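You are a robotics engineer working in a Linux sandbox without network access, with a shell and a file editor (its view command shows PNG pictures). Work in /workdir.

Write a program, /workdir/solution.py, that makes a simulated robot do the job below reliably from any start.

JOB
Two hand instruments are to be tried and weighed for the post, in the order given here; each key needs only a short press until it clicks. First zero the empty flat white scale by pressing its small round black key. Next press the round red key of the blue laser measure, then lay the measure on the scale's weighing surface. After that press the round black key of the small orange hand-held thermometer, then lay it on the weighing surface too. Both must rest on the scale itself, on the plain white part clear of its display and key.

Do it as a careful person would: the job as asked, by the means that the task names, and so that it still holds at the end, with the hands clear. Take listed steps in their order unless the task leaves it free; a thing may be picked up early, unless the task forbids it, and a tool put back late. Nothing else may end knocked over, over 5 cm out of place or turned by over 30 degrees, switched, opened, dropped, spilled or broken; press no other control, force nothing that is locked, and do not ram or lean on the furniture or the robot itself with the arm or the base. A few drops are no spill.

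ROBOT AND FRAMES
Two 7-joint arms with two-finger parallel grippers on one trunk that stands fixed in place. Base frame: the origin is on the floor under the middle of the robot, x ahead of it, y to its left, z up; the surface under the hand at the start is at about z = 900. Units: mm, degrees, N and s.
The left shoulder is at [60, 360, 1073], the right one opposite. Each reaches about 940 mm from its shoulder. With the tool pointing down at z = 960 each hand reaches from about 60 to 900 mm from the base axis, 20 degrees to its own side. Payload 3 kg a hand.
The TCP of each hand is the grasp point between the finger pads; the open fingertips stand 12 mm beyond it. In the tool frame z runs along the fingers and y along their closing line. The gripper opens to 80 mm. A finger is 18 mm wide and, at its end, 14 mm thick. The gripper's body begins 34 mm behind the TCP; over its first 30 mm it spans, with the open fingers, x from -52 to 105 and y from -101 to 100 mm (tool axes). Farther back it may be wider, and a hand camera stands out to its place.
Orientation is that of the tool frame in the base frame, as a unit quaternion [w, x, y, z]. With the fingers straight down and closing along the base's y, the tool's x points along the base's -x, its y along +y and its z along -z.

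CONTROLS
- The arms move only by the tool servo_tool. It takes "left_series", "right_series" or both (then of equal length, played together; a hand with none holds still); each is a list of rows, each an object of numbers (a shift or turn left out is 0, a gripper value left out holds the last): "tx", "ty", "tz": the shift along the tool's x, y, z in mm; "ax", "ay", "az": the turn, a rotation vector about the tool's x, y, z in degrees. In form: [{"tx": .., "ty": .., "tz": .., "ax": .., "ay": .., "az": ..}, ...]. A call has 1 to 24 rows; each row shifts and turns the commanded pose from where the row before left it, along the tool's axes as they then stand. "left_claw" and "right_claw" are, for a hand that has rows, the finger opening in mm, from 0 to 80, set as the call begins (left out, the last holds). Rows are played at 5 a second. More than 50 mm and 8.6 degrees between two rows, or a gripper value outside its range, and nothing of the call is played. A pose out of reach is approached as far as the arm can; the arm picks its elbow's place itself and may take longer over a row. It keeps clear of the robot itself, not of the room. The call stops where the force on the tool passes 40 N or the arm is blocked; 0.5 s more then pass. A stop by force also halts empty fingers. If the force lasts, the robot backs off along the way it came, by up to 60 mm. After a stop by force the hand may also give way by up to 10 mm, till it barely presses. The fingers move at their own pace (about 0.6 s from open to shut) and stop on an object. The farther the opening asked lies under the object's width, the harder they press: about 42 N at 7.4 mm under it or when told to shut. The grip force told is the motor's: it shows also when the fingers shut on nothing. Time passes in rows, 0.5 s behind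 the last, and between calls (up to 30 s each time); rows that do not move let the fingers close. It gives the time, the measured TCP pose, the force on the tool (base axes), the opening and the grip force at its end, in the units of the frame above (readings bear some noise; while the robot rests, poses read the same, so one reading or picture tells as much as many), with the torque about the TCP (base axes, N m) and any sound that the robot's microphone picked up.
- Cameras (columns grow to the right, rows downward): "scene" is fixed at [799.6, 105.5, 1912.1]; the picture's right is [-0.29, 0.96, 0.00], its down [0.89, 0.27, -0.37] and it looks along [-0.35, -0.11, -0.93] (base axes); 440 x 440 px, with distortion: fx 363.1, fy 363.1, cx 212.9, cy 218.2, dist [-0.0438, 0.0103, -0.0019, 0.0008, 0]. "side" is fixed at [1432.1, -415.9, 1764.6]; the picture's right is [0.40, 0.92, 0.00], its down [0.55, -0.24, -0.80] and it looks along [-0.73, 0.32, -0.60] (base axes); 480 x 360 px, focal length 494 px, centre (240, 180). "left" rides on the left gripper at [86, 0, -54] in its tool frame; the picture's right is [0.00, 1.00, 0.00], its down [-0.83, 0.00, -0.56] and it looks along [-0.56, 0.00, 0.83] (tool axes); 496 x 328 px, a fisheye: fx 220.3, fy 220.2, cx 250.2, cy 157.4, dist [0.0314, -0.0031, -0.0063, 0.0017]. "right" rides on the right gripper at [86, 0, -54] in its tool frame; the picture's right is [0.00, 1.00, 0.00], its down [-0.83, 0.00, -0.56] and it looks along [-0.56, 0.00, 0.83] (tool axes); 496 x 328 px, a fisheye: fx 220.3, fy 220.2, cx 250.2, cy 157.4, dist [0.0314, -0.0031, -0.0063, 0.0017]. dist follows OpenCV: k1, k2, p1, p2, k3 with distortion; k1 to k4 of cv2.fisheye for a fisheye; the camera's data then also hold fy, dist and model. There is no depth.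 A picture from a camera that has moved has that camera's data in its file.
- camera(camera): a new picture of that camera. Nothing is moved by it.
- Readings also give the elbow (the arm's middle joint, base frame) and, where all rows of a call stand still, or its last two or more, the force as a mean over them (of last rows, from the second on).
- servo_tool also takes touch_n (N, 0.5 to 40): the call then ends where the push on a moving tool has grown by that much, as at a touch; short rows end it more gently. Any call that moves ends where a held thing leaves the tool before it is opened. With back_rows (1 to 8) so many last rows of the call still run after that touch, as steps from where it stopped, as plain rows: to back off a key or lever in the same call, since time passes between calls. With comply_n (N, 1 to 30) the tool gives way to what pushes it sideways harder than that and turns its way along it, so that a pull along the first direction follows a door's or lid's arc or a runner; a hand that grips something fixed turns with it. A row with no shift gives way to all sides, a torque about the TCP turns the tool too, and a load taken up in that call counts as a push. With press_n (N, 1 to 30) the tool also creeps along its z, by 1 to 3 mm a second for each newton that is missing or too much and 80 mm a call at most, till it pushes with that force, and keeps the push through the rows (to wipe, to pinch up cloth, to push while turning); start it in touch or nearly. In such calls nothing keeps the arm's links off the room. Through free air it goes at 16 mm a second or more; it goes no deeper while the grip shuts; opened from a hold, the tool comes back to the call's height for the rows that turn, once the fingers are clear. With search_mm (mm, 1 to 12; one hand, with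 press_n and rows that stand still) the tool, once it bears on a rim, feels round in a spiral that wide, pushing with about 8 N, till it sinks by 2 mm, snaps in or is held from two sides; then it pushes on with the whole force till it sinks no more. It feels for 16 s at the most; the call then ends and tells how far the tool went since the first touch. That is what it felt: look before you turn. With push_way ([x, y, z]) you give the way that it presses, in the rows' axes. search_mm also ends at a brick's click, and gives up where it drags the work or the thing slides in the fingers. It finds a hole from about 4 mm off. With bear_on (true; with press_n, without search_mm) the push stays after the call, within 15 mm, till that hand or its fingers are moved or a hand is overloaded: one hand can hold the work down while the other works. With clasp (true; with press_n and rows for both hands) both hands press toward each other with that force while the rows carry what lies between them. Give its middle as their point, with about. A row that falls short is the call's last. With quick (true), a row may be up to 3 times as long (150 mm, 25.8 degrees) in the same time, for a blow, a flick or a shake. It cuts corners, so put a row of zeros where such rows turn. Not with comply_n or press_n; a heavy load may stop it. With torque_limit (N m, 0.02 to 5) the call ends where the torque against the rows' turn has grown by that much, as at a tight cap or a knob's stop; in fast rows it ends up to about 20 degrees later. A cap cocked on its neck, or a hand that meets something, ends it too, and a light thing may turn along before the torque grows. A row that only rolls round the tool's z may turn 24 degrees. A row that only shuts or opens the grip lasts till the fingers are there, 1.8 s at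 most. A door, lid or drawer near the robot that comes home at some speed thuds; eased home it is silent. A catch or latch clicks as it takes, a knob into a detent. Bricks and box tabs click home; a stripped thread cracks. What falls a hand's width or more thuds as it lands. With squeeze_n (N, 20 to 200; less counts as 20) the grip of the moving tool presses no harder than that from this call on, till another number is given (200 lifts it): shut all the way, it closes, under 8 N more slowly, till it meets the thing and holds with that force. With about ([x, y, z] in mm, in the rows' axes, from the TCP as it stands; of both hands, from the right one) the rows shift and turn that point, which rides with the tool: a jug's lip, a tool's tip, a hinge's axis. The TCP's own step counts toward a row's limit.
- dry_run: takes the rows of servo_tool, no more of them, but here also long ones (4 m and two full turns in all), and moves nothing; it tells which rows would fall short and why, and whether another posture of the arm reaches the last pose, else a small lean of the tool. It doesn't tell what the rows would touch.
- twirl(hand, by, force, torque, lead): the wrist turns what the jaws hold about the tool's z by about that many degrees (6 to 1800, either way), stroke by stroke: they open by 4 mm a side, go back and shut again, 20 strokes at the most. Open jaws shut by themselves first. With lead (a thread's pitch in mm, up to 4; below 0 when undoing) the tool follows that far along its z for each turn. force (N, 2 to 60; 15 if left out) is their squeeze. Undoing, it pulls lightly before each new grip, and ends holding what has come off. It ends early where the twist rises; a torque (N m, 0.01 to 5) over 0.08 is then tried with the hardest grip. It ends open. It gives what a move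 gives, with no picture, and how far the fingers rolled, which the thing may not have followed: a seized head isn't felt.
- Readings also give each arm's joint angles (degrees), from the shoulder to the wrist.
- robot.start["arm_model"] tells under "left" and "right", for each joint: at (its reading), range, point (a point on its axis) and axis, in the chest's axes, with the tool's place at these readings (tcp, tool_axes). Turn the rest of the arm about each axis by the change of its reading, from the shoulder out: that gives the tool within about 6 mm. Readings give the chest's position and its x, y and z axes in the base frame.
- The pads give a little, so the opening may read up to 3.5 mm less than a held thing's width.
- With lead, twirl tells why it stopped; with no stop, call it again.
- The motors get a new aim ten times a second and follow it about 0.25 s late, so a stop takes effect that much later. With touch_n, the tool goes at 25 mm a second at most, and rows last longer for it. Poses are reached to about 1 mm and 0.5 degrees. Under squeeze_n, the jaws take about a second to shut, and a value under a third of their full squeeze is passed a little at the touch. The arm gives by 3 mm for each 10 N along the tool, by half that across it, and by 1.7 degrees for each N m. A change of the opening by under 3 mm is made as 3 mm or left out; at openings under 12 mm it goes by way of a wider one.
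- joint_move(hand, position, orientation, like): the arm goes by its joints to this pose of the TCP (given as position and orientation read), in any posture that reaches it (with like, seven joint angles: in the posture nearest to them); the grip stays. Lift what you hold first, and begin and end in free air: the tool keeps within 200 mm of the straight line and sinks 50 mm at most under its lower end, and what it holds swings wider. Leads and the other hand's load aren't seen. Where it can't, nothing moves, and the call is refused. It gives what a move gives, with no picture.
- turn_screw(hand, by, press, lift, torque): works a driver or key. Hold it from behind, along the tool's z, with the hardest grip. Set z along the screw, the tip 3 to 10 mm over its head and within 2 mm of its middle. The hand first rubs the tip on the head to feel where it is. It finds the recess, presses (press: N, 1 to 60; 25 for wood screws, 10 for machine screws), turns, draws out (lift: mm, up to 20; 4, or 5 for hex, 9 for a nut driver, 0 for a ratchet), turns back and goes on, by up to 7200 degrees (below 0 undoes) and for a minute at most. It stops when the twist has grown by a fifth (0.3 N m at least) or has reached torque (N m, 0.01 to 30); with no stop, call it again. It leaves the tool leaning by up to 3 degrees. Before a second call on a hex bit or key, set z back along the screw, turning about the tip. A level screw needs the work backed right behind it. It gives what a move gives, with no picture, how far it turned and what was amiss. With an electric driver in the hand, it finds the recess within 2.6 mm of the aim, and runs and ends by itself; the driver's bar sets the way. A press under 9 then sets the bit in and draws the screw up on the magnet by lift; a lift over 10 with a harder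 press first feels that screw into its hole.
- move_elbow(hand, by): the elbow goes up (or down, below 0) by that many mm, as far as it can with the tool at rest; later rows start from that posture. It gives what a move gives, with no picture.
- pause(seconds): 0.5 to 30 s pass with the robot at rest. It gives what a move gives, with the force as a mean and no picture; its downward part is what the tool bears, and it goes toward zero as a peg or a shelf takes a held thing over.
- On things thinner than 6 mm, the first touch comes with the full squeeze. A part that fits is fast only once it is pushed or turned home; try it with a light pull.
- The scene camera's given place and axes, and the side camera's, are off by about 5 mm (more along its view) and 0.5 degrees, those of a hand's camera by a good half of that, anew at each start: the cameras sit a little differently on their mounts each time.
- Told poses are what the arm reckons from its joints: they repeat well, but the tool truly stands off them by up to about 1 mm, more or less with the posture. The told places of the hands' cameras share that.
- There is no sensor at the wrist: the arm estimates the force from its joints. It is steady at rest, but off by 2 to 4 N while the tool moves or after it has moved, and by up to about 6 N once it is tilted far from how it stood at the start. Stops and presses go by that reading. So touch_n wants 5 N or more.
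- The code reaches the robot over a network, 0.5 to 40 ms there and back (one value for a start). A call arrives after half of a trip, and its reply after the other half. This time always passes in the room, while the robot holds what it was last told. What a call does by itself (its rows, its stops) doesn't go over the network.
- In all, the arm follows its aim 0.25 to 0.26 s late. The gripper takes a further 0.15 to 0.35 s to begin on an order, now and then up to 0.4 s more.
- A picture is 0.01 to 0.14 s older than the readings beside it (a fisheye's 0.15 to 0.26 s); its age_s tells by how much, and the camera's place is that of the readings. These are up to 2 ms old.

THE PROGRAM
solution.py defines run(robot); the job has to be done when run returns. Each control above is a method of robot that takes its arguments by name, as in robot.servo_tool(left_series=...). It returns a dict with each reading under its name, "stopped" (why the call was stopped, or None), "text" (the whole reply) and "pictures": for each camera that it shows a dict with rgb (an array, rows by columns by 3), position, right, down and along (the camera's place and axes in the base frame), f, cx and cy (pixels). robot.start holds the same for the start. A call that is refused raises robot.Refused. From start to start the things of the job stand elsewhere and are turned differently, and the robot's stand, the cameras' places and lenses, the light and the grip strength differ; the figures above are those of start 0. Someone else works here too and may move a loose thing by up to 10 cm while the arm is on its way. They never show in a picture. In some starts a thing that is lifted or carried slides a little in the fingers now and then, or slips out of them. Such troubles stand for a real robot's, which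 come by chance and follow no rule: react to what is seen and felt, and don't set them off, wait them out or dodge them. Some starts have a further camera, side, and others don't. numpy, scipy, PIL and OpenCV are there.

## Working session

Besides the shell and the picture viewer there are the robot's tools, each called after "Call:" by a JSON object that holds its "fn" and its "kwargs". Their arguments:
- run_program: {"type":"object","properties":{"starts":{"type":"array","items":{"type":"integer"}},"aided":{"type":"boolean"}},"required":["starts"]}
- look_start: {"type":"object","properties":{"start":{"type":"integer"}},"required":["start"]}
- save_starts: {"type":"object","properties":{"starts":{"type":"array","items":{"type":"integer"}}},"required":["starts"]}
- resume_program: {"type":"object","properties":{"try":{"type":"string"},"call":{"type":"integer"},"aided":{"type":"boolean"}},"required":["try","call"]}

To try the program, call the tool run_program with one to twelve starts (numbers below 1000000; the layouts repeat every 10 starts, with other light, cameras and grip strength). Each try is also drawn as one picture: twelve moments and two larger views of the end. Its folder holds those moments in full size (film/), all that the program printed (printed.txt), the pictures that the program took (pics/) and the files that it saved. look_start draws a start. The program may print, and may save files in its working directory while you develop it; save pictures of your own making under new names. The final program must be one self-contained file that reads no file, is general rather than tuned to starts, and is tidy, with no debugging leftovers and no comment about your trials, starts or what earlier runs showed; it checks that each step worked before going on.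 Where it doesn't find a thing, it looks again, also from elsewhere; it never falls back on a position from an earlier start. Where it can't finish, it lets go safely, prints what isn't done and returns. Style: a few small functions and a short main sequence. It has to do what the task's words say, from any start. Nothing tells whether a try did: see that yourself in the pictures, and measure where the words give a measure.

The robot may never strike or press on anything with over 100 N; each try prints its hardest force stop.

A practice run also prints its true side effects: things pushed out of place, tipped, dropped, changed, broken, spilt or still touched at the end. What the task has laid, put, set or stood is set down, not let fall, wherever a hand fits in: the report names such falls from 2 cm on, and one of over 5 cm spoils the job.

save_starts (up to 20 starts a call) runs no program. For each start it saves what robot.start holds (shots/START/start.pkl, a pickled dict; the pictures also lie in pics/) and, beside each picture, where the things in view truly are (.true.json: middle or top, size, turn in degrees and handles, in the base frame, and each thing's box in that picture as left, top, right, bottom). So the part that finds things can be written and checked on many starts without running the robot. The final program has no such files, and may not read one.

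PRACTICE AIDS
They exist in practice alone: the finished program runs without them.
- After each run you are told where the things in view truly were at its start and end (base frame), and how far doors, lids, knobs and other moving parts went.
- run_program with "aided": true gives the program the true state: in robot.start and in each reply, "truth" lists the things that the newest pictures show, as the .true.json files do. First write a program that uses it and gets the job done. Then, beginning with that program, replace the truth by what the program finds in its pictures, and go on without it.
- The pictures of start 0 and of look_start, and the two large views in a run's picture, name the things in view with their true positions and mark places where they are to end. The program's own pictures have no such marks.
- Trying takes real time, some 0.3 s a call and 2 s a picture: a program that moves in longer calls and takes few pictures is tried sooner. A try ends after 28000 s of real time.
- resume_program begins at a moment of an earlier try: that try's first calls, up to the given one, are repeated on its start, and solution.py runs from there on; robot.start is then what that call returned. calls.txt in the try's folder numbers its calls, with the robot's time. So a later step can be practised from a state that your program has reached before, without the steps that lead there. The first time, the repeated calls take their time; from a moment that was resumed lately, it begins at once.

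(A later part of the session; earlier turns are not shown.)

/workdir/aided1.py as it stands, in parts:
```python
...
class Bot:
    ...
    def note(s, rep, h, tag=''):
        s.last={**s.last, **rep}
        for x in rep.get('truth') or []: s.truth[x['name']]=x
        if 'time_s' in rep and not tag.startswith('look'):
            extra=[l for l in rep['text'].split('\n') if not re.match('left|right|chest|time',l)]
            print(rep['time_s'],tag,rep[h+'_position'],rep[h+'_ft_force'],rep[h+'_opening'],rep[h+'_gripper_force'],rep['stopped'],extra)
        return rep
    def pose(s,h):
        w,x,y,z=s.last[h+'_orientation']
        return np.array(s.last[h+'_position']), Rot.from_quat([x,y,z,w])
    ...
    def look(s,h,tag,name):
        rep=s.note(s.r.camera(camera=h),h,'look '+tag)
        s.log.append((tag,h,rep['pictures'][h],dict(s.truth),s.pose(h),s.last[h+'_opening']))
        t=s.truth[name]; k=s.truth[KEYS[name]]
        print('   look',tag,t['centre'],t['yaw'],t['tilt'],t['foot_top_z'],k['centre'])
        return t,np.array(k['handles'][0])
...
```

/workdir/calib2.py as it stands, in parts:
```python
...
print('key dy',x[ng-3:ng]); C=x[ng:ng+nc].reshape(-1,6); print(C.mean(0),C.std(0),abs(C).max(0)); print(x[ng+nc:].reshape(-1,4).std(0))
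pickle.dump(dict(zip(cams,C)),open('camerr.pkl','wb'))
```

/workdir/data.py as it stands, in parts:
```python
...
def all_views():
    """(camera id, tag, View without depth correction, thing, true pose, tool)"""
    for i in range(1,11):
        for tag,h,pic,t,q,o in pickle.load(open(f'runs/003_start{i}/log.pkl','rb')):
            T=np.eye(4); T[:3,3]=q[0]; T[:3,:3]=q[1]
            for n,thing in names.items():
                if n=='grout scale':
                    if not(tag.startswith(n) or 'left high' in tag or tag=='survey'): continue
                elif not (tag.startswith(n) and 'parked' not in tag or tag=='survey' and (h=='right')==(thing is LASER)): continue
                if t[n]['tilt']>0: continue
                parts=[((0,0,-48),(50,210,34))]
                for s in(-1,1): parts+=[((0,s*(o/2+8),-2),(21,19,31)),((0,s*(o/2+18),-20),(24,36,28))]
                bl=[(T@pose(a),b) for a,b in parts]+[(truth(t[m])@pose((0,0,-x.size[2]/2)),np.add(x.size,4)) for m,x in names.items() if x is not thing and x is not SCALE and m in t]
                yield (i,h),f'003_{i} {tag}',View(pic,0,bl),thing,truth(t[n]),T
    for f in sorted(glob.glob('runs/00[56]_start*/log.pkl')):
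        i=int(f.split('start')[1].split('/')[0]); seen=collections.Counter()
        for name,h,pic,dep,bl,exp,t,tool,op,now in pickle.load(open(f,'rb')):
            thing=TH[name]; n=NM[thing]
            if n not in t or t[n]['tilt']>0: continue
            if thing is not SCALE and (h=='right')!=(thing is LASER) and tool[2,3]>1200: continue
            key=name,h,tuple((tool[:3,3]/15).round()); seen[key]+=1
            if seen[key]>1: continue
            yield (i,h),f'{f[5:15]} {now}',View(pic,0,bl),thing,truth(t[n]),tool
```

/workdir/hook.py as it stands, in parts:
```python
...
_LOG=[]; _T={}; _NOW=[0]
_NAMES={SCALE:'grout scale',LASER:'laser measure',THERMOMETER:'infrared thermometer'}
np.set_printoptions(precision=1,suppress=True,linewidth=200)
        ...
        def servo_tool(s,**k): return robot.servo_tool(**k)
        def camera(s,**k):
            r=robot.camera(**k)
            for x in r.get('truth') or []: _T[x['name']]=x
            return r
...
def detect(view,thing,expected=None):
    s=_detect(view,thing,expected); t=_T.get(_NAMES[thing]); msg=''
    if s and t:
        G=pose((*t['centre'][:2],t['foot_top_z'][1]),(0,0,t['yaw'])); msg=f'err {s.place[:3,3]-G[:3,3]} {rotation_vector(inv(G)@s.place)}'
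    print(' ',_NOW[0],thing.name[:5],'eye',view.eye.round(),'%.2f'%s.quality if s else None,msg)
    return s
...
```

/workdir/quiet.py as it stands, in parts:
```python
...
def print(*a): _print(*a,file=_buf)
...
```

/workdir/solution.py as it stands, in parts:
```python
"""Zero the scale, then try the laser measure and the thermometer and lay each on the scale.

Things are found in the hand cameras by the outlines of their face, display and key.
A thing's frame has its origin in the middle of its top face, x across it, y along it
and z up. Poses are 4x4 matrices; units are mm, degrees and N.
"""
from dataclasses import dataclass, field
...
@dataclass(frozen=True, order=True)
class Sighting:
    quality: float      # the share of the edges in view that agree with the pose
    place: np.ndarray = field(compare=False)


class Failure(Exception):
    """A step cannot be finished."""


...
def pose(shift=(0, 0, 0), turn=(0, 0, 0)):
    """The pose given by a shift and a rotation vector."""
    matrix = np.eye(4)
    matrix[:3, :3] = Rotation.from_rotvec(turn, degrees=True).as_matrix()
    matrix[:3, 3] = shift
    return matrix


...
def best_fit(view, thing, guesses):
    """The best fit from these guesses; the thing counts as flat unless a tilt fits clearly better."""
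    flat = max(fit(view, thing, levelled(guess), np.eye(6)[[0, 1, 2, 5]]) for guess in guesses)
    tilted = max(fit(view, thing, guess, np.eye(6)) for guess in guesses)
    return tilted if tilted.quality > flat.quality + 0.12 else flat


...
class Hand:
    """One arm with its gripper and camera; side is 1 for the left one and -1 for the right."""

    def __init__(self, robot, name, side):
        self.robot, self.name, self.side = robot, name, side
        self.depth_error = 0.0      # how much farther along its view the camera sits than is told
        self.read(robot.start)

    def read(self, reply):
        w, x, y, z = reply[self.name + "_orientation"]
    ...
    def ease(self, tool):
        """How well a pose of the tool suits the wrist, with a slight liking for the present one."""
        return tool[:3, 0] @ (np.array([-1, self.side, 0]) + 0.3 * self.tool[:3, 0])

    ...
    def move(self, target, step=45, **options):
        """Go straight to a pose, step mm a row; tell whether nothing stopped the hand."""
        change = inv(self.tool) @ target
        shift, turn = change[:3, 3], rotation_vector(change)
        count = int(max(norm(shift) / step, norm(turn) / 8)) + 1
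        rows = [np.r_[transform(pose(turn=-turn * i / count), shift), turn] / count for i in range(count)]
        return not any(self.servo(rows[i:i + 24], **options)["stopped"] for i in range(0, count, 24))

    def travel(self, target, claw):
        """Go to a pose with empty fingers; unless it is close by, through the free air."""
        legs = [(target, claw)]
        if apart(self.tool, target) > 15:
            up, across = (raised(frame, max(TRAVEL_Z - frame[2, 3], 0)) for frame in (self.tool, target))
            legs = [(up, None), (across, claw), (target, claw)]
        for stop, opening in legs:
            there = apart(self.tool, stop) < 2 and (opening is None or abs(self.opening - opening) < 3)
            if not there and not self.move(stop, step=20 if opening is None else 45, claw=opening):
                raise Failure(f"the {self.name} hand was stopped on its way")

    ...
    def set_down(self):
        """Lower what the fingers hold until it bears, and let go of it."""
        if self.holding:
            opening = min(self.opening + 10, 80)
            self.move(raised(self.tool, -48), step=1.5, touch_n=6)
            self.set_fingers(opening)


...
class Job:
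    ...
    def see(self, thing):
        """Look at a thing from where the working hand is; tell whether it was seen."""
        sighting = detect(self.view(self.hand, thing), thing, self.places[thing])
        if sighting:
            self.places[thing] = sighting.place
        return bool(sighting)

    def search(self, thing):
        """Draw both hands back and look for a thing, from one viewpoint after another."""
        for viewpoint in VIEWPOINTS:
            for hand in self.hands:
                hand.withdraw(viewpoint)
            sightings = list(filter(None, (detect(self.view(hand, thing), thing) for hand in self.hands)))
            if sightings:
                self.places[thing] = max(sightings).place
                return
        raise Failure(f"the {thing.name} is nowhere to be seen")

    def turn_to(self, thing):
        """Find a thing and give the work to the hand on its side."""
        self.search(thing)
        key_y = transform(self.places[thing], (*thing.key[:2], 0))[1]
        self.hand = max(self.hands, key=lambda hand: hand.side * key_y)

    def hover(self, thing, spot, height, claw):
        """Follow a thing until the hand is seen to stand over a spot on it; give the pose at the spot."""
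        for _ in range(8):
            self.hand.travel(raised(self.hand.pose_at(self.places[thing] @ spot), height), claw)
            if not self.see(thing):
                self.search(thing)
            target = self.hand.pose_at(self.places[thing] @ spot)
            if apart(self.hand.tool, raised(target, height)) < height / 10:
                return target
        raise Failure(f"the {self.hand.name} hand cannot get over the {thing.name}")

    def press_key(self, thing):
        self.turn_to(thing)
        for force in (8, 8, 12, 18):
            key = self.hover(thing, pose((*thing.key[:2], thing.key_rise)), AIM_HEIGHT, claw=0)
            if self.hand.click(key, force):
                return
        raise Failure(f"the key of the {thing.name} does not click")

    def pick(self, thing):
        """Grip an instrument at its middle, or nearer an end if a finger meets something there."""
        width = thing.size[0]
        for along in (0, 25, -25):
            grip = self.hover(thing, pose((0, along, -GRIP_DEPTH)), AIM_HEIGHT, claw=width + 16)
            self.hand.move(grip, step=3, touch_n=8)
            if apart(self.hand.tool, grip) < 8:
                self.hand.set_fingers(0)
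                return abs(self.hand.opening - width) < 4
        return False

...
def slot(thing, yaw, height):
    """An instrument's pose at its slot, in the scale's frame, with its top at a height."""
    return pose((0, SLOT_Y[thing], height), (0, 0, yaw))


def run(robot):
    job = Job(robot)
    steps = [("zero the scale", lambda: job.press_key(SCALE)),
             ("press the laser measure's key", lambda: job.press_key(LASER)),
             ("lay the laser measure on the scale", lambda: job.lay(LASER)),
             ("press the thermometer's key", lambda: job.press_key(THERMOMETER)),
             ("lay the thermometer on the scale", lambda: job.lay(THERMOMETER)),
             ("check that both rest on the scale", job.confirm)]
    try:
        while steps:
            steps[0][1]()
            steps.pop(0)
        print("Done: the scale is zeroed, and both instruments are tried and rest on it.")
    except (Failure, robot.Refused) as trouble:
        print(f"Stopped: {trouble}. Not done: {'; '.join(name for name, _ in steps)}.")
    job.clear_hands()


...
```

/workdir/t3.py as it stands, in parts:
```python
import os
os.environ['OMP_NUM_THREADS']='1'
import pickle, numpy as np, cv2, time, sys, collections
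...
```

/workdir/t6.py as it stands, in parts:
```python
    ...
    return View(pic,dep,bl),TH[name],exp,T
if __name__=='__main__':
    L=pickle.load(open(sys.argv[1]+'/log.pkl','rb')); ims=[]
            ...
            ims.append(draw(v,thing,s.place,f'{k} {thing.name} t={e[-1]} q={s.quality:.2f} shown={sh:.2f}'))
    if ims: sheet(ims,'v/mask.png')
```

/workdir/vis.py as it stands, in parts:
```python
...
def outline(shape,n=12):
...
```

```bash
cd /workdir && cp core.py core_v1.py && cat > core.py <<'EOF'
"""Zero the scale, then try the laser measure and the thermometer and lay each on the scale.

Things are found in the hand cameras by the outlines of their face, display and key.
A thing's frame has its origin in the middle of its top, x across it, y along it and z up.
Poses are 4x4 matrices; units are mm, degrees and N.
"""
from collections import namedtuple

import cv2
import numpy as np
from numpy.linalg import inv, norm
from scipy.optimize import least_squares
from scipy.spatial.transform import Rotation

# A rounded rectangle, with the height at which its edge shows on the camera's side and opposite.
Outline = namedtuple("Outline", "x y width length radius near_z far_z")
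# tint is high on a thing's face and low around it; beyond max_slant, glare may hide the face.
Thing = namedtuple("Thing", "name width length height face display key tint max_slant")
# quality is the share of the edges in view that agree with the place.
Sighting = namedtuple("Sighting", "quality place")

SCALE = Thing("scale", 170, 220, 18,
              face=Outline(0, 0, 169.6, 219, 20, -4, -0.6),
              display=Outline(0, -86, 60, 24, 0, 0.2, 0.2),
              key=Outline(55, -86, 18, 18, 9, 0, 2.6),
              tint=lambda r, g, b: b, max_slant=75)
LASER = Thing("laser measure", 50, 115, 29,
              face=Outline(0, 0.1, 40.4, 105.3, 2, -1.8, -1.4),
              display=Outline(0, 28, 36, 22.3, 0, 0.4, 0.4),
              key=Outline(0, -12.2, 18.8, 18.8, 9.4, 0.6, 4.7),
              tint=lambda r, g, b: b - r, max_slant=58)
THERMOMETER = Thing("thermometer", 45, 130, 33,
                    face=Outline(0, 0, 35.6, 122, 2, 0.8, -1.8),
                    display=Outline(0, 29.8, 32.5, 23.7, 0, 0.8, 0.8),
                    key=Outline(0, -20.1, 16.5, 16.5, 8.25, 1.3, 5.2),
                    tint=lambda r, g, b: np.minimum(r - 1.2 * g, 1.5 * (g - b)), max_slant=58)
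INSTRUMENTS = LASER, THERMOMETER

BENCH_Z = 900
TRAVEL_Z = 1010             # above it the fingers are clear of all that lies on the bench
VIEWPOINTS = (560, 300, 1220), (470, 260, 1260), (560, 480, 1220), (700, 300, 1220)
AIM_HEIGHT, SURVEY_HEIGHT = 42, 170
KEY_TOUCH = 9               # height of the TCP over a key's resting top as a press ends
GRIP_DEPTH = 10
CARRY_GAP = 14              # between a carried instrument and the top of the scale
LANE_START = 150            # how far beside the scale's middle an instrument is lined up
PLAIN_FROM, PLAIN_TO = -45, 81      # the stretch of the scale's y that the instruments share
SLOT_TOLERANCE = 6
WEAK_FIT, GOOD_FIT, SURE_FIT = 0.55, 0.72, 0.85
ROW_KEYS = "tx", "ty", "tz", "ax", "ay", "az"


class Failure(Exception):
    """A step cannot be finished."""


# ---------------------------------------------------------------- geometry

def pose(shift=(0, 0, 0), turn=(0, 0, 0)):
    """The pose given by a shift and a rotation vector."""
    matrix = np.eye(4)
    matrix[:3, :3] = Rotation.from_rotvec(turn, degrees=True).as_matrix()
    matrix[:3, 3] = shift
    return matrix


DOWNWARD = pose(turn=(0, 180, 0))


def transform(frame, points):
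    return np.asarray(points, float) @ frame[:3, :3].T + frame[:3, 3]


def raised(frame, height):
    return pose((0, 0, height)) @ frame


def levelled(frame):
    return pose(frame[:3, 3], (0, 0, np.degrees(np.arctan2(frame[1, 0], frame[0, 0]))))


def apart(a, b):
    """How far two poses differ: the largest miss at four points 60 mm from the origin."""
    points = (60, 0, 0), (-60, 0, 0), (0, 60, 0), (0, -60, 0)
    return norm(transform(a, points) - transform(b, points), axis=1).max()


def inside(outline, x, y):
    dx = abs(x - outline.x) - outline.width / 2 + outline.radius
    dy = abs(y - outline.y) - outline.length / 2 + outline.radius
    return np.hypot(dx.clip(0), dy.clip(0)) <= outline.radius


def on_face(thing, x, y):
    """Which points are on the face of a thing, and not on its display or key."""
    return inside(thing.face, x, y) & ~inside(thing.display, x, y) & ~inside(thing.key, x, y)


def silhouette(outline, eye):
    """Points along an outline as it shows from eye, and their outward normals."""
    half = np.array([outline.width / 2, outline.length / 2, 0])
    if outline.radius >= half[0]:
        angles = np.radians(np.arange(0, 360, 10))
        normals, along = np.c_[np.cos(angles), np.sin(angles), 0 * angles], 0
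    else:
        normals = np.repeat([(1, 0, 0), (0, 1, 0), (-1, 0, 0), (0, -1, 0)], 12, axis=0)
        along = np.cross((0, 0, 1), normals) * np.tile(np.linspace(-0.85, 0.85, 12), 4)[:, None]
    points = normals * half + along * (half - outline.radius) + (outline.x, outline.y, 0)
    points[:, 2] = np.where(((eye - points) * normals).sum(1) > 0, outline.near_z, outline.far_z)
    return points, normals


# ------------------------------------------------------------------ vision

class View:
    """A fisheye picture, tinted for one thing, with the boxes (pose, size) that block its sight."""

    def __init__(self, thing, picture, depth_error, blocks):
        self.thing, self.camera, self.blocks = thing, picture, blocks
        self.image = thing.tint(*picture["rgb"].astype(np.float32).transpose(2, 0, 1)).clip(0)
        self.axes = np.array([picture["right"], picture["down"], picture["along"]], float)
        self.eye = picture["position"] + depth_error * self.axes[2]
        self.centre = np.array([picture["cx"], picture["cy"]])

    def project(self, points):
        rays = (points - self.eye) @ self.axes.T
        off_axis = norm(rays[..., :2], axis=-1, keepdims=True) + 1e-9
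        angle = np.arctan2(off_axis, rays[..., 2:])
        radius = angle * np.polyval([*self.camera["dist"][3::-1], 1], angle ** 2)
        return rays[..., :2] / off_axis * radius * (self.camera["f"], self.camera["fy"]) + self.centre

    def sample(self, pixels):
        return cv2.remap(self.image, pixels.astype(np.float32), None, cv2.INTER_LINEAR)

    def shows(self, points):
        """Which points are in the picture, seen steeply enough, and not behind a block."""
        pixels, rays = self.project(points), self.eye - points
        shown = ((pixels > 4) & (pixels < np.subtract(self.image.shape[::-1], 5))).all(1)
        shown &= norm(pixels - self.centre, axis=1) < 0.48 * self.image.shape[1]
        shown &= rays[:, 2] > norm(rays, axis=1) * np.cos(np.radians(self.thing.max_slant))
        for middle, size in self.blocks:
            start, ends = transform(inv(middle), self.eye), transform(inv(middle), points)
            crossings = (np.outer((-0.5, 0.5), size)[:, None] - start) / (ends - start + 1e-9)
            shown &= crossings.min(0).max(1).clip(0) > crossings.max(0).min(1).clip(None, 1)
        return shown


def rough_places(view, top_z, mm=3):
    """The places at which a top view of the level top_z looks most like the thing."""
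    middle = view.eye + view.axes[2] * (top_z - view.eye[2]) / view.axes[2, 2]
    x, y = np.mgrid[-450:450:mm, -450:450:mm] + middle[:2, None, None]
    top = view.sample(view.project(np.dstack([x, y, np.full(x.shape, top_z)])))
    reach = int(np.hypot(view.thing.width, view.thing.length) / 2 / mm) + 3
    a, b = np.mgrid[-reach:reach + 1, -reach:reach + 1] * mm
    scores, yaws = np.zeros(top.shape), np.zeros(top.shape)
    for yaw in range(0, 360, 6):
        cos, sin = np.cos(np.radians(yaw)), np.sin(np.radians(yaw))
        face = on_face(view.thing, cos * a + sin * b, cos * b - sin * a).astype(np.uint8)
        rim = cv2.morphologyEx(face, cv2.MORPH_GRADIENT, np.ones((5, 5))) > 0
        pattern, mean = (face - face[rim].mean()) * rim, rim / rim.sum()
        variance = (cv2.filter2D(top * top, -1, mean) - cv2.filter2D(top, -1, mean) ** 2).clip(0)
        score = cv2.filter2D(top, -1, pattern / norm(pattern)) / np.sqrt((variance + 25) * rim.sum())
        yaws[score > scores] = yaw
        scores = np.maximum(scores, score)
    places = []
    for _ in range(4):
        peak = np.unravel_index(scores.argmax(), scores.shape)
        scores[np.hypot(x - x[peak], y - y[peak]) < 20] = 0
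        places += [pose((x[peak], y[peak], top_z), (0, 0, yaws[peak] + flip)) for flip in (0, 180)]
    return places


def face_edges(thing, eye):
    """Points on the edges of a thing's face, and the normals that lead off the face there."""
    points, normals = zip(*(silhouette(outline, eye) for outline in (thing.face, thing.display, thing.key)))
    points, normals = np.vstack(points), np.vstack([normals[0], -normals[1], -normals[2]])
    broad = on_face(thing, *(points - 3 * normals).T[:2])
    return points[broad], normals[broad]


def match_edges(view, place, points, normals, reach):
    """Seek each edge within reach: give its pixel and normal, whether it is there, and its leeway."""
    pixels, outside, ahead = (view.project(transform(place, points + step))
                              for step in (0, normals, np.cross((0, 0, 1), normals)))
    across = (ahead - pixels)[:, ::-1] * (1, -1)
    across /= norm(across, axis=1, keepdims=True)
    per_mm = ((outside - pixels) * across).sum(1, keepdims=True)
    across, per_mm = across * np.sign(per_mm), abs(per_mm)
    steps, blur = np.linspace(-1, 1, 41), 1 + 0.2 * per_mm
    offsets = steps * np.maximum(reach * per_mm, 2.5)
    bright, dark, beyond = (view.sample(pixels[:, None] + across[:, None] * (offsets + shift)[..., None])
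                            for shift in (-blur, blur, blur + 2.5 * per_mm))
    drop = bright - np.maximum(dark, beyond)        # thin lettering makes no edge
    at = np.arange(len(points)), (drop * (1 - 0.4 * steps ** 2)).argmax(1)
    found = (drop[at] > np.maximum(0.1 * bright[at], 4)) & (abs(steps[at[1]]) < 1)
    return pixels + across * offsets[at][:, None], across, found, 0.8 + 0.6 * per_mm[:, 0]


def fit(view, place, freedoms):
    """Refine a place on the picture's edges, along the given freedoms (rows of shift and turn)."""
    points, normals = face_edges(view.thing, transform(inv(place), view.eye))
    for reach in (8, 8, 5, 3, 2):
        shown = view.shows(transform(place, points))
        if shown.mean() < 0.27:
            return Sighting(0, place)
        edges, across, found, leeway = match_edges(view, place, points, normals, reach)

        def moved(change):
            return place @ pose(*(change @ freedoms).reshape(2, 3))

        def misses(change):
            return ((view.project(transform(moved(change), points)) - edges) * across).sum(1)

        solution = least_squares(lambda change: np.r_[misses(change)[shown & found], 0.1 * change],
                                 np.zeros(len(freedoms)), loss="cauchy", f_scale=0.35 * reach, max_nfev=15)
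        agree = found & (abs(misses(solution.x)) < leeway)
        place = moved(solution.x)
    return Sighting(agree[shown].mean(), place)


def best(sightings):
    return max(sightings, key=lambda sighting: sighting.quality)


def best_fit(view, guesses):
    """The best fit from these guesses; the thing counts as flat unless a tilt fits clearly better."""
    flat = best(fit(view, levelled(guess), np.eye(6)[[0, 1, 2, 5]]) for guess in guesses)
    tilted = best(fit(view, guess, np.eye(6)) for guess in guesses)
    return tilted if tilted.quality > max(flat.quality + 0.12, SURE_FIT) else flat


def detect(view, expected=None):
    """The credible sightings of a thing: where it is expected, else anywhere on bench or scale."""
    nearby = Sighting(0, None) if expected is None else best_fit(view, [expected])
    sightings = [nearby] if nearby.quality >= WEAK_FIT else []
    if nearby.quality < SURE_FIT:
        for support in (0,) if view.thing is SCALE else (0, SCALE.height):
            anywhere = best_fit(view, rough_places(view, BENCH_Z + support + view.thing.height))
            if anywhere.quality >= GOOD_FIT:
                sightings.append(anywhere)
    return sightings


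# ------------------------------------------------------------------- hands

class Hand:
    """One arm with its gripper and camera; side is 1 for the left one and -1 for the right."""

    def __init__(self, robot, name, side):
        self.robot, self.name, self.side = robot, name, side
        self.depth_error = 0.0      # how much farther along its view the camera sits than is told
        self.read(robot.start)

    def read(self, reply):
        turn = Rotation.from_quat(np.roll(reply[self.name + "_orientation"], -1))
        self.tool = pose(reply[self.name + "_position"], turn.as_rotvec(degrees=True))
        self.opening = reply[self.name + "_opening"]
        self.holding = self.opening > 5 and reply[self.name + "_gripper_force"] > 10

    def view(self, thing, blocks):
        """A new picture for a look at a thing, which the gripper and further blocks may hide."""
        parts = [((0, 0, -48), (50, 210, 34))]
        for side in (-1, 1):
            parts += [((0, side * (self.opening / 2 + 8), -2), (21, 19, 31)),
                      ((0, side * (self.opening / 2 + 18), -20), (24, 36, 28))]
        gripper = [(self.tool @ pose(middle), size) for middle, size in parts]
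        picture = self.robot.camera(camera=self.name)["pictures"][self.name]
        return View(thing, picture, self.depth_error, blocks + gripper)

    def ease(self, tool):
        """How well a pose of the tool suits the wrist, with a slight liking for the present one."""
        return tool[:3, 0] @ (np.array([-1, self.side, 0]) + 0.3 * self.tool[:3, 0])

    def pose_at(self, spot):
        """The pose of the tool that points down at a spot and closes along the spot's x."""
        return max((spot @ pose(turn=(0, 0, yaw)) @ DOWNWARD for yaw in (90, -90)), key=self.ease)

    def servo(self, rows, claw=None, **options):
        options[self.name + "_series"] = [dict(zip(ROW_KEYS, map(float, row))) for row in rows]
        if claw is not None:
            options[self.name + "_claw"] = float(claw)
        reply = self.robot.servo_tool(**options)
        self.read(reply)
        return reply

    def move(self, target, step=45, **options):
        """Go straight to a pose, step mm a row; tell whether nothing stopped the hand."""
        change = inv(self.tool) @ target
        shift, turn = change[:3, 3], Rotation.from_matrix(change[:3, :3]).as_rotvec(degrees=True)
        count = int(max(norm(shift) / step, norm(turn) / 8)) + 1
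        rows = [np.r_[transform(pose(turn=-turn * i / count), shift), turn] / count for i in range(count)]
        return not any(self.servo(rows[i:i + 24], **options)["stopped"] for i in range(0, count, 24))

    def travel(self, target, claw):
        """Go to a pose with empty fingers; unless it is close by, rise first and come from above."""
        legs = [(target, 45, claw)]
        if apart(self.tool, target) > 15:
            up, across = (raised(frame, max(TRAVEL_Z - frame[2, 3], 0)) for frame in (self.tool, target))
            legs = [(up, 20, None), (across, 45, claw), (target, 20, claw)]
        for stop, step, opening in legs:
            there = apart(self.tool, stop) < 2 and (opening is None or abs(self.opening - opening) < 3)
            if not there and not self.move(stop, step, claw=opening):
                raise Failure(f"the {self.name} hand was stopped on its way")

    def withdraw(self, viewpoint=VIEWPOINTS[0]):
        self.travel(pose(np.multiply(viewpoint, (1, self.side, 1))) @ DOWNWARD, claw=80)

    def click(self, key, force):
        """Press a key briefly; tell whether it clicked. The touch also gauges the camera's depth."""
        self.move(raised(key, 24), step=10)
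        stroke = [(0, 0, 1.6)] * 22 + [(0, 0, -10)] * 2
        if "click" not in self.servo(stroke, touch_n=force, back_rows=2)["text"]:
            return False
        seen_too_high = key[2, 3] - (self.tool[2, 3] - 20 - KEY_TOUCH)
        self.depth_error = np.clip(self.depth_error + seen_too_high, -12, 12)
        return True

    def set_fingers(self, opening):
        self.servo([(0, 0, 0)] * 4, claw=opening)

    def set_down(self):
        """Lower what the fingers hold until it bears, and let go of it."""
        if self.holding:
            opening = min(self.opening + 10, 80)
            self.move(raised(self.tool, -48), step=1.5, touch_n=6)
            self.set_fingers(opening)


# --------------------------------------------------------------------- job

class Job:
    """The two hands, the one at work, where each thing was last seen, and the slots on the scale."""

    def __init__(self, robot):
        self.hands = Hand(robot, "left", 1), Hand(robot, "right", -1)
        self.hand = self.hands[0]
        self.places, self.slot_y = {}, {}

    def view(self, hand, thing):
        return hand.view(thing, [(place @ pose((0, 0, -other.height / 2)),
                                  (other.width + 4, other.length + 4, other.height + 4))
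                                 for other, place in self.places.items() if other not in (thing, SCALE)])

    def see(self, thing):
        """Look at a thing from where the working hand is; tell whether it was seen."""
        sightings = detect(self.view(self.hand, thing), self.places[thing])
        if sightings:
            self.places[thing] = best(sightings).place
        return bool(sightings)

    def search(self, thing):
        """Draw both hands back and look for a thing, from one viewpoint after another."""
        for viewpoint in VIEWPOINTS:
            for hand in self.hands:
                hand.withdraw(viewpoint)
            sightings = [sighting for hand in self.hands for sighting in detect(self.view(hand, thing))]
            if sightings:
                self.places[thing] = best(sightings).place
                return
        raise Failure(f"the {thing.name} is nowhere to be seen")

    def turn_to(self, thing):
        """Find a thing and give the work to the hand on its side."""
        self.search(thing)
        key_y = transform(self.places[thing], (thing.key.x, thing.key.y, 0))[1]
        self.hand = max(self.hands, key=lambda hand: hand.side * key_y)

    def hover(self, thing, spot, height, claw):
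        """Follow a thing until the hand is seen to be over a spot on it; give its pose at the spot."""
        target = self.hand.pose_at(self.places[thing] @ spot)
        for _ in range(8):
            self.hand.travel(raised(target, height), claw)
            if not self.see(thing):
                self.search(thing)
            aimed, target = target, self.hand.pose_at(self.places[thing] @ spot)
            if apart(aimed, target) < height / 10 and apart(self.hand.tool, raised(target, height)) < 15:
                return target
        raise Failure(f"the {self.hand.name} hand cannot get over the {thing.name}")

    def press_key(self, thing):
        self.turn_to(thing)
        for force in (8, 8, 12, 18):
            key = self.hover(thing, pose((thing.key.x, thing.key.y, thing.key.far_z)), AIM_HEIGHT, claw=0)
            if self.hand.click(key, force):
                return
        raise Failure(f"the key of the {thing.name} does not click")

    def survey_scale(self):
        self.hover(SCALE, pose(turn=(0, 0, 90)), SURVEY_HEIGHT, claw=80)

    def share_slots(self, first):
        """Give each instrument a crosswise slot; the far one goes to the hand that is nearer to it."""
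        second, = set(INSTRUMENTS) - {first}
        near, far = (second, first) if self.hand.side * self.places[SCALE][1, 3] > 0 else (first, second)
        self.slot_y = {near: PLAIN_FROM + near.width / 2, far: PLAIN_TO - far.width / 2}

    def slots(self, thing, height):
        """An instrument's two ways to lie in its slot, in the scale's frame, with its top at a height."""
        return [pose((0, self.slot_y[thing], height), (0, 0, yaw)) for yaw in (90, -90)]

    def pick(self, thing):
        """Grip an instrument at its middle, or nearer an end if a finger meets something there."""
        for along in (0, 25, -25):
            grip = self.hover(thing, pose((0, along, -GRIP_DEPTH)), AIM_HEIGHT, claw=thing.width + 16)
            self.hand.move(grip, step=3, touch_n=8)
            if apart(self.hand.tool, grip) < 8:
                self.hand.set_fingers(0)
                return abs(self.hand.opening - thing.width) < 4
        return False

    def bring(self, thing, goal):
        """Move the held instrument to a pose in the scale's frame; tell whether it is still held."""
        sighting = best_fit(self.view(self.hand, thing), [self.places[thing]])
        place = sighting.place if sighting.quality >= GOOD_FIT else self.places[thing]
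        held = inv(self.hand.tool) @ place
        arrived = self.hand.move(self.places[SCALE] @ goal @ inv(held), step=20)
        self.places[thing] = self.hand.tool @ held
        return arrived and self.hand.holding

    def carry(self, thing):
        """Lift the held instrument, line it up beside the scale and take it to just over its slot."""
        scale, place, height = self.places[SCALE], self.places[thing], CARRY_GAP + thing.height
        start = levelled(inv(scale) @ place)
        over = max(self.slots(thing, height),
                   key=lambda slot: self.hand.ease(scale @ slot @ inv(place) @ self.hand.tool))
        beside = pose((np.clip(1.5 * start[0, 3], -LANE_START, LANE_START), 0, 0)) @ over
        if all(self.bring(thing, goal) for goal in (raised(start, height - start[2, 3]), beside, over)):
            self.see(SCALE)
            self.bring(thing, over)

    def rests_in_slot(self, thing):
        """Look from above whether an instrument lies flat in its slot."""
        self.survey_scale()
        if not self.see(thing):
            return False
        place = inv(self.places[SCALE]) @ self.places[thing]
        miss = min(apart(place, slot) for slot in self.slots(thing, place[2, 3]))
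        return miss < SLOT_TOLERANCE and abs(place[2, 3] - thing.height) < 10

    def lay(self, thing):
        self.survey_scale()
        if not self.slot_y:
            self.share_slots(thing)
        for _ in range(8):
            if self.pick(thing):
                self.carry(thing)
            self.hand.set_down()
            if self.rests_in_slot(thing):
                return
        raise Failure(f"the {thing.name} does not come to rest in its slot")

    def confirm(self, thing):
        """See that an instrument still lies well, and lay it anew if it does not."""
        if not self.rests_in_slot(thing):
            self.turn_to(thing)
            self.lay(thing)

    def clear_hands(self):
        for hand in self.hands:
            try:
                hand.set_down()
                hand.withdraw()
            except (Failure, hand.robot.Refused) as trouble:
                print(f"The {hand.name} hand is not drawn back: {trouble}.")


def run(robot):
    job = Job(robot)
    steps = [(job.press_key, SCALE),
             (job.press_key, LASER), (job.lay, LASER),
             (job.press_key, THERMOMETER), (job.lay, THERMOMETER),
             (job.confirm, LASER), (job.confirm, THERMOMETER)]
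    try:
        while steps:
            action, thing = steps[0]
            action(thing)
            steps.pop(0)
        print("Done: the scale is zeroed, and both instruments are tried and rest on it.")
    except (Failure, robot.Refused) as trouble:
        undone = ", ".join(f"{action.__name__} ({thing.name})" for action, thing in steps)
        print(f"Stopped, since {trouble}. Not done: {undone}.")
    job.clear_hands()
EOF
cat > ev.py <<'EOF'
import os
os.environ['OMP_NUM_THREADS']='1'
import pickle, numpy as np, cv2, time, sys, collections, glob
from core import *
from multiprocessing import Pool
cv2.setNumThreads(1)
np.set_printoptions(precision=1,suppress=True,linewidth=200)
names={'grout scale':SCALE,'laser measure':LASER,'infrared thermometer':THERMOMETER}
TH={t.name:t for t in names.values()}; NM={v:k for k,v in names.items()}
def truth(T): return pose((*T['centre'][:2],T['foot_top_z'][1]),(0,0,T['yaw']))
def rv(M): return Rotation.from_matrix(M[:3,:3]).as_rotvec(degrees=True)
def draw(v,F,txt):
    P,N=face_edges(v.thing,transform(inv(F),v.eye)); sh=v.shows(transform(F,P))
    e,ac,fo,sl=match_edges(v,F,P,N,2)
    uv=v.project(transform(F,P)); m=((e-uv)*ac).sum(1)
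    im=v.camera['rgb'][:,:,::-1].copy()
    for u,mm,f,s,l in zip(uv,m,fo,sh,sl):
        if s: cv2.circle(im,tuple(u.round().astype(int).tolist()),1,(0,255,0) if f and abs(mm)<l else (0,0,255),-1)
    cv2.putText(im,txt,(5,15),0,.5,(0,0,0),3); cv2.putText(im,txt,(5,15),0,.5,(0,255,0)); return im
def sheet(ims,f='v/mask.png',w=3):
    while len(ims)%w: ims.append(ims[0]*0)
    cv2.imwrite(f,np.vstack([np.hstack(ims[i:i+w]) for i in range(0,len(ims),w)]))
def views(f):
    i=int(f.split('start')[1].split('/')[0]); seen=collections.Counter()
    for name,h,pic,dep,bl,exp,t,tool,op,now in pickle.load(open(f,'rb')):
        thing=TH[name]; n=NM[thing]
        if n not in t or t[n]['tilt']>0: continue
        if thing is not SCALE and (h=='right')!=(thing is LASER) and tool[2,3]>1200: continue
        key=name,h,tuple((tool[:3,3]/15).round()); seen[key]+=1
        if seen[key]>1: continue
        G=truth(t[n]); dz=tool[2,3]-G[2,3]
        kind='park' if tool[2,3]>1180 else 'survey' if dz>100 else 'held' if dz<0 else 'key' if op<5 else 'near'
        yield i,h,now,kind,View(thing,pic,0,bl),G,tool
def one(f):
    CE=pickle.load(open('camerr.pkl','rb')); out=[]; rng=np.random.default_rng(0)
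    for i,h,now,kind,v,G,tool in views(f):
        C=tool@pose((86,0,-54)); c=CE.get((i,h),np.zeros(6)); D=C@pose(c[:3],c[3:])@inv(C)
        s=best_fit(v,[inv(D)@G@pose(rng.normal(0,1.5,3),rng.normal(0,1,3))]); E=inv(G)@D@s.place; fa=bs=0
        if len(sys.argv)>1 and kind!='held':
            R=[best_fit(v,[g]) for z in ((0,) if v.thing is SCALE else (0,18)) for g in rough_places(v,900+z+v.thing.height)]
            fa=max([q for q,p in R if apart(p,G)>25]+[0]); bs=max([q for q,p in R if apart(p,G)<=25]+[0])
        out.append((v.thing.name[:5],kind,f,now,s.quality,np.r_[E[:3,3],rv(E)],fa,bs,v.shows(transform(G,face_edges(v.thing,np.zeros(3))[0])).mean()))
    return out
if __name__=='__main__':
    R=sum(Pool(2).map(one,sorted(glob.glob(os.environ.get('G','runs/00[56]_start*')+'/log.pkl'))),[]); pickle.dump(R,open('ev.pkl','wb'))
    g=collections.defaultdict(list)
    for r in R: g[r[:2]].append(r)
    for k,v in sorted(g.items()):
        q=np.array([r[4] for r in v]); e=np.array([r[5] for r in v])
        print(f'{k[0]} {k[1]:6} n={len(v):2} q',np.sort(q)[:3]*100,f'med {np.median(q):.2f} shown {min(r[8] for r in v):.2f}','mean',e.mean(0)[:3],'std',e.std(0),'max',abs(e).max(0),'false',np.sort([r[6] for r in v])[-2:]*100,'search',np.sort([r[7] for r in v])[:3]*100)
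EOF
time python ev.py s
```

```text
laser held   n=31 q [0. 0. 0.] med 0.00 shown 0.14 mean [0.1 0.3 0.6] std [1.6 1.1 0.9 0.2 0.1 0.8] max [2.7 2.  2.7 0.3 0.2 2. ] false [0 0] search [0 0 0]
laser key    n= 9 q [ 11.8 100.  100. ] med 1.00 shown 0.61 mean [-1.  -3.3 -4.2] std [ 3.4  9.7 10.3  0.2  0.1  2.5] max [10.6 30.9 33.1  0.3  0.2  8. ] false [ 82.8 100. ] search [  0. 100. 100.]
laser near   n=18 q [89.2 90.2 96.1] med 1.00 shown 0.72 mean [ 0.1 -0.5 -0.1] std [0.6 0.8 1.3 0.2 0.1 0.2] max [1.7 2.5 3.3 0.3 0.2 0.5] false [72.4 77.6] search [89.2 90.2 98. ]
laser park   n= 7 q [ 98. 100. 100.] med 1.00 shown 1.00 mean [-0.4 -0.3  1.8] std [0.9 0.9 0.7 0.2 0.1 0.4] max [1.6 1.3 2.9 0.3 0.2 0.7] false [44.1 45.1] search [ 98. 100. 100.]
laser survey n=14 q [100. 100. 100.] med 1.00 shown 1.00 mean [-0.1 -0.5 -0.8] std [0.7 0.5 1.1 0.2 0.1 0.3] max [1.6 2.  2.7 0.4 0.2 0.6] false [57.8 60.8] search [100. 100. 100.]
scale key    n=10 q [98.2 98.2 99.1] med 1.00 shown 0.83 mean [ 0.  -0.6  0.6] std [0.6 0.5 0.9 0.2 0.1 0.1] max [0.8 1.6 2.2 0.3 0.2 0.3] false [45.3 56.8] search [98.2 98.2 99.1]
scale near   n=17 q [ 0.   0.  95.6] med 0.98 shown 0.00 mean [0.4 0.3 0.5] std [0.8 1.  0.7 0.1 0.2 0.3] max [2.  2.  2.6 0.2 0.4 1.2] false [57.1 60.5] search [ 0.   0.  65.1]
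scale park   n=12 q [90.9 95.5 97. ] med 0.98 shown 1.00 mean [ 1.1  0.1 -0.5] std [1.1 0.5 1.2 0.2 0.1 0.3] max [3.1 1.1 2.4 0.4 0.2 0.7] false [43.2 43.9] search [91.7 95.5 97. ]
scale survey n=22 q [95.3 95.3 95.3] med 0.98 shown 0.94 mean [ 0.4  0.2 -0.6] std [1.2 1.1 1.  0.1 0.2 0.2] max [2.4 2.  3.6 0.2 0.4 0.7] false [100. 100.] search [95.3 95.3 95.3]
therm held   n=23 q [0. 0. 0.] med 0.97 shown 0.18 mean [-0.7  0.6 -0.2] std [1.  1.  0.5 0.2 0.2 0.5] max [2.3 3.5 1.2 0.4 0.2 1.3] false [0 0] search [0 0 0]
therm key    n= 9 q [88.7 90.3 98.4] med 1.00 shown 0.61 mean [0.1 0.3 0.3] std [1.6 0.4 1.5 0.2 0.2 0.3] max [3.  0.9 3.1 0.4 0.2 0.4] false [66.7 98.4] search [90.3 90.3 98.4]
therm near   n=11 q [87.5 90.9 92.2] med 0.98 shown 0.75 mean [0.3 0.6 0. ] std [1.3 0.5 1.4 0.2 0.2 0.3] max [2.4 1.5 2.4 0.4 0.2 0.5] false [79.5 82.2] search [87.5 90.9 92.2]
therm park   n= 6 q [78.4 92.2 97.1] med 0.99 shown 1.00 mean [1.  1.3 0.2] std [1.1 1.1 2.7 0.2 0.1 0.4] max [3.  2.8 4.9 0.4 0.4 0.6] false [68.6 73.5] search [78.4 95.1 98. ]
therm survey n= 8 q [88.2 88.2 88.2] med 0.90 shown 1.00 mean [-0.2  0.3 -1.1] std [0.9 0.9 0.6 0.2 0.1 0.3] max [1.8 1.6 2.1 0.4 0.2 0.6] false [85.4 85.4] search [88.2 88.2 88.2]
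real	2m28.108s
user	4m49.072s
sys	0m0.929s
```

```bash
cd /workdir && python - <<'EOF'
s=open('core.py').read()
def rep(a,b,n=1):
    global s
    assert s.count(a)==n,(a,s.count(a)); s=s.replace(a,b)
rep('''def fit(view, place, freedoms):
    """Refine a place on the picture's edges, along the given freedoms (rows of shift and turn)."""
''','''def fit(view, place, least_shown, flat=True):
    """Refine a place on the picture's edges, of which at least a given share has to be in view."""
    place, freedoms = (levelled(place), np.eye(6)[[0, 1, 2, 5]]) if flat else (place, np.eye(6))
''')
rep("shown.mean() < 0.27","shown.mean() < least_shown")
rep('''def best_fit(view, guesses):''','''def best_fit(view, guesses, least_shown):''')
rep('''    flat = best(fit(view, levelled(guess), np.eye(6)[[0, 1, 2, 5]]) for guess in guesses)
    tilted = best(fit(view, guess, np.eye(6)) for guess in guesses)
''','''    flat = best(fit(view, guess, least_shown) for guess in guesses)
    tilted = best(fit(view, guess, least_shown, flat=False) for guess in guesses)
''')
rep("best_fit(view, [expected])","best_fit(view, [expected], 0.25)")
rep("BENCH_Z + support + view.thing.height))","BENCH_Z + support + view.thing.height), 0.55)")
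rep("sighting = best_fit(self.view(self.hand, thing), [self.places[thing]])","sighting = fit(self.view(self.hand, thing), self.places[thing], 0.12)")
rep('''    def see(self, thing):
        """Look at a thing from where the working hand is; tell whether it was seen."""
        sightings = detect(self.view(self.hand, thing), self.places[thing])
''','''    def see(self, thing, hand=None):
        """Look at a thing from where a hand is, as a rule the working one; tell whether it was seen."""
        sightings = detect(self.view(hand or self.hand, thing), self.places[thing])
''')
rep('''            self.see(SCALE)
            self.bring(thing, over)''','''            if not self.see(SCALE):
                self.see(SCALE, next(hand for hand in self.hands if hand is not self.hand))
            self.bring(thing, over)''')
open('core.py','w').write(s)
s=open('ev.py').read()
rep("s=best_fit(v,[inv(D)@G@pose(rng.normal(0,1.5,3),rng.normal(0,1,3))]);","g=inv(D)@G@pose(rng.normal(0,1.5,3),rng.normal(0,1,3)); s=fit(v,g,.12) if kind=='held' else best_fit(v,[g],.25);")
rep("best_fit(v,[g]) for z","best_fit(v,[g],.55) for z")
open('ev.py','w').write(s)
EOF
time python ev.py s; python -c "
import pickle
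for r in pickle.load(open('ev.pkl','rb')):
    if r[6]>.72 or (r[1]=='held' and r[4]<.8): print(r[:4],'q %.2f false %.2f search %.2f shown %.2f'%(r[4],r[6],r[7],r[8]))"
```

```text
laser held   n=31 q [100. 100. 100.] med 1.00 shown 0.14 mean [-0.2 -0.5 -0. ] std [0.5 0.7 0.3 0.2 0.1 0.3] max [1.3 2.6 0.6 0.3 0.2 0.9] false [0 0] search [0 0 0]
laser key    n= 9 q [ 11.8 100.  100. ] med 1.00 shown 0.61 mean [-1.  -3.3 -4.2] std [ 3.4  9.7 10.3  0.2  0.1  2.5] max [10.6 30.9 33.1  0.3  0.2  8. ] false [ 82.8 100. ] search [  0. 100. 100.]
laser near   n=18 q [89.2 90.2 96.1] med 1.00 shown 0.72 mean [ 0.1 -0.5 -0.1] std [0.6 0.8 1.3 0.2 0.1 0.2] max [1.7 2.5 3.3 0.3 0.2 0.5] false [72.4 77.6] search [89.2 90.2 98. ]
laser park   n= 7 q [ 98. 100. 100.] med 1.00 shown 1.00 mean [-0.4 -0.3  1.8] std [0.9 0.9 0.7 0.2 0.1 0.4] max [1.6 1.3 2.9 0.3 0.2 0.7] false [44.1 45.1] search [ 98. 100. 100.]
laser survey n=14 q [100. 100. 100.] med 1.00 shown 1.00 mean [-0.1 -0.5 -0.8] std [0.7 0.5 1.1 0.2 0.1 0.3] max [1.6 2.  2.7 0.4 0.2 0.6] false [57.8 60.8] search [100. 100. 100.]
scale key    n=10 q [98.2 98.2 99.1] med 1.00 shown 0.83 mean [ 0.  -0.6  0.6] std [0.6 0.5 0.9 0.2 0.1 0.1] max [0.8 1.6 2.2 0.3 0.2 0.3] false [41.6 56.8] search [98.2 98.2 99.1]
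scale near   n=17 q [ 0.   0.  95.6] med 0.98 shown 0.00 mean [0.4 0.3 0.5] std [0.8 1.  0.7 0.1 0.2 0.3] max [2.  2.  2.6 0.2 0.4 1.2] false [26.7 27.5] search [0. 0. 0.]
scale park   n=12 q [90.9 95.5 97. ] med 0.98 shown 1.00 mean [ 1.1  0.1 -0.5] std [1.1 0.5 1.2 0.2 0.1 0.3] max [3.1 1.1 2.4 0.4 0.2 0.7] false [43.2 43.9] search [91.7 95.5 97. ]
scale survey n=22 q [95.3 95.3 95.3] med 0.98 shown 0.94 mean [ 0.4  0.2 -0.6] std [1.2 1.1 1.  0.1 0.2 0.2] max [2.4 2.  3.6 0.2 0.4 0.7] false [50.6 52.4] search [95.3 95.3 95.3]
therm held   n=23 q [89.2 92.1 94.4] med 0.97 shown 0.18 mean [-0.4  0.3 -0.3] std [1.3 0.7 0.3 0.2 0.2 0.4] max [2.4 1.5 1.  0.4 0.2 0.7] false [0 0] search [0 0 0]
therm key    n= 9 q [88.7 90.3 98.4] med 1.00 shown 0.61 mean [0.1 0.3 0.3] std [1.6 0.4 1.5 0.2 0.2 0.3] max [3.  0.9 3.1 0.4 0.2 0.4] false [66.7 98.4] search [90.3 90.3 98.4]
therm near   n=11 q [87.5 90.9 92.2] med 0.98 shown 0.75 mean [0.3 0.6 0. ] std [1.3 0.5 1.4 0.2 0.2 0.3] max [2.4 1.5 2.4 0.4 0.2 0.5] false [79.5 82.2] search [87.5 90.9 92.2]
therm park   n= 6 q [78.4 92.2 97.1] med 0.99 shown 1.00 mean [1.  1.3 0.2] std [1.1 1.1 2.7 0.2 0.1 0.4] max [3.  2.8 4.9 0.4 0.4 0.6] false [68.6 73.5] search [78.4 95.1 98. ]
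therm survey n= 8 q [88.2 88.2 88.2] med 0.90 shown 1.00 mean [-0.2  0.3 -1.1] std [0.9 0.9 0.6 0.2 0.1 0.3] max [1.8 1.6 2.1 0.4 0.2 0.6] false [85.4 85.4] search [88.2 88.2 88.2]
('laser', 'key', 'runs/005_start1/log.pkl', 24.4) q 1.00 false 0.83 search 1.00 shown 0.84
('laser', 'near', 'runs/005_start1/log.pkl', 38.4) q 1.00 false 0.72 search 1.00 shown 0.88
('therm', 'near', 'runs/005_start1/log.pkl', 101.1) q 0.99 false 0.76 search 1.00 shown 0.88
('therm', 'park', 'runs/006_start0/log.pkl', 59.1) q 1.00 false 0.74 search 1.00 shown 1.00
('therm', 'key', 'runs/006_start0/log.pkl', 67.6) q 1.00 false 0.98 search 1.00 shown 0.86
('therm', 'near', 'runs/006_start0/log.pkl', 81.8) q 0.96 false 0.80 search 0.97 shown 0.86
('therm', 'survey', 'runs/006_start0/log.pkl', 108.4) q 0.91 false 0.74 search 0.91 shown 1.00
('laser', 'key', 'runs/006_start2/log.pkl', 29.2) q 1.00 false 0.81 search 1.00 shown 0.86
('therm', 'near', 'runs/006_start2/log.pkl', 88.9) q 0.91 false 0.74 search 0.91 shown 0.88
('therm', 'survey', 'runs/006_start2/log.pkl', 122.0) q 0.88 false 0.85 search 0.88 shown 1.00
('therm', 'near', 'runs/006_start2/log.pkl', 123.8) q 0.88 false 0.76 search 0.88 shown 0.88
('therm', 'survey', 'runs/006_start2/log.pkl', 254.2) q 0.88 false 0.85 search 0.88 shown 1.00
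('therm', 'near', 'runs/006_start5/log.pkl', 83.1) q 1.00 false 0.82 search 1.00 shown 0.75
('laser', 'key', 'runs/006_start7/log.pkl', 25.5) q 0.12 false 1.00 search 0.00 shown 1.00
('laser', 'key', 'runs/006_start7/log.pkl', 35.9) q 1.00 false 0.81 search 1.00 shown 0.84
('laser', 'near', 'runs/006_start7/log.pkl', 48.7) q 1.00 false 0.72 search 1.00 shown 0.88
('laser', 'near', 'runs/006_start7/log.pkl', 73.9) q 1.00 false 0.78 search 1.00 shown 0.87
('therm', 'near', 'runs/006_start7/log.pkl', 120.2) q 0.98 false 0.73 search 0.98 shown 0.88
('therm', 'near', 'runs/006_start7/log.pkl', 121.2) q 0.98 false 0.80 search 0.98 shown 0.88
('therm', 'survey', 'runs/006_start7/log.pkl', 151.8) q 0.88 false 0.77 search 0.88 shown 1.00
('therm', 'near', 'runs/006_start7/log.pkl', 154.3) q 0.93 false 0.78 search 0.93 shown 0.88
('therm', 'near', 'runs/006_start7/log.pkl', 182.9) q 1.00 false 0.76 search 1.00 shown 0.88
real	2m24.421s
user	4m40.372s
sys	0m1.018s
```

```bash
cd /workdir && python - <<'EOF'
from ev import *
ims=[]
for f,t in (('006_start0',67.6),('006_start2',122.0),('006_start5',83.1)):
    for i,h,now,kind,v,G,tool in views(f'runs/{f}/log.pkl'):
        if now==t and v.thing is THERMOMETER:
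            R=[best_fit(v,[g],.55) for z in (0,18) for g in rough_places(v,933+z)]
            for sel in (lambda p:apart(p,G)>25,lambda p:apart(p,G)<=25):
                q,p=max([r for r in R if sel(r[1])],key=lambda r:r[0]); ims.append(draw(v,p,f'{q:.2f} {p[:3,3]-G[:3,3]} {rv(inv(G)@p)}'))
sheet(ims[::2]+ims[1::2])
EOF
```

```text
(no output)
```

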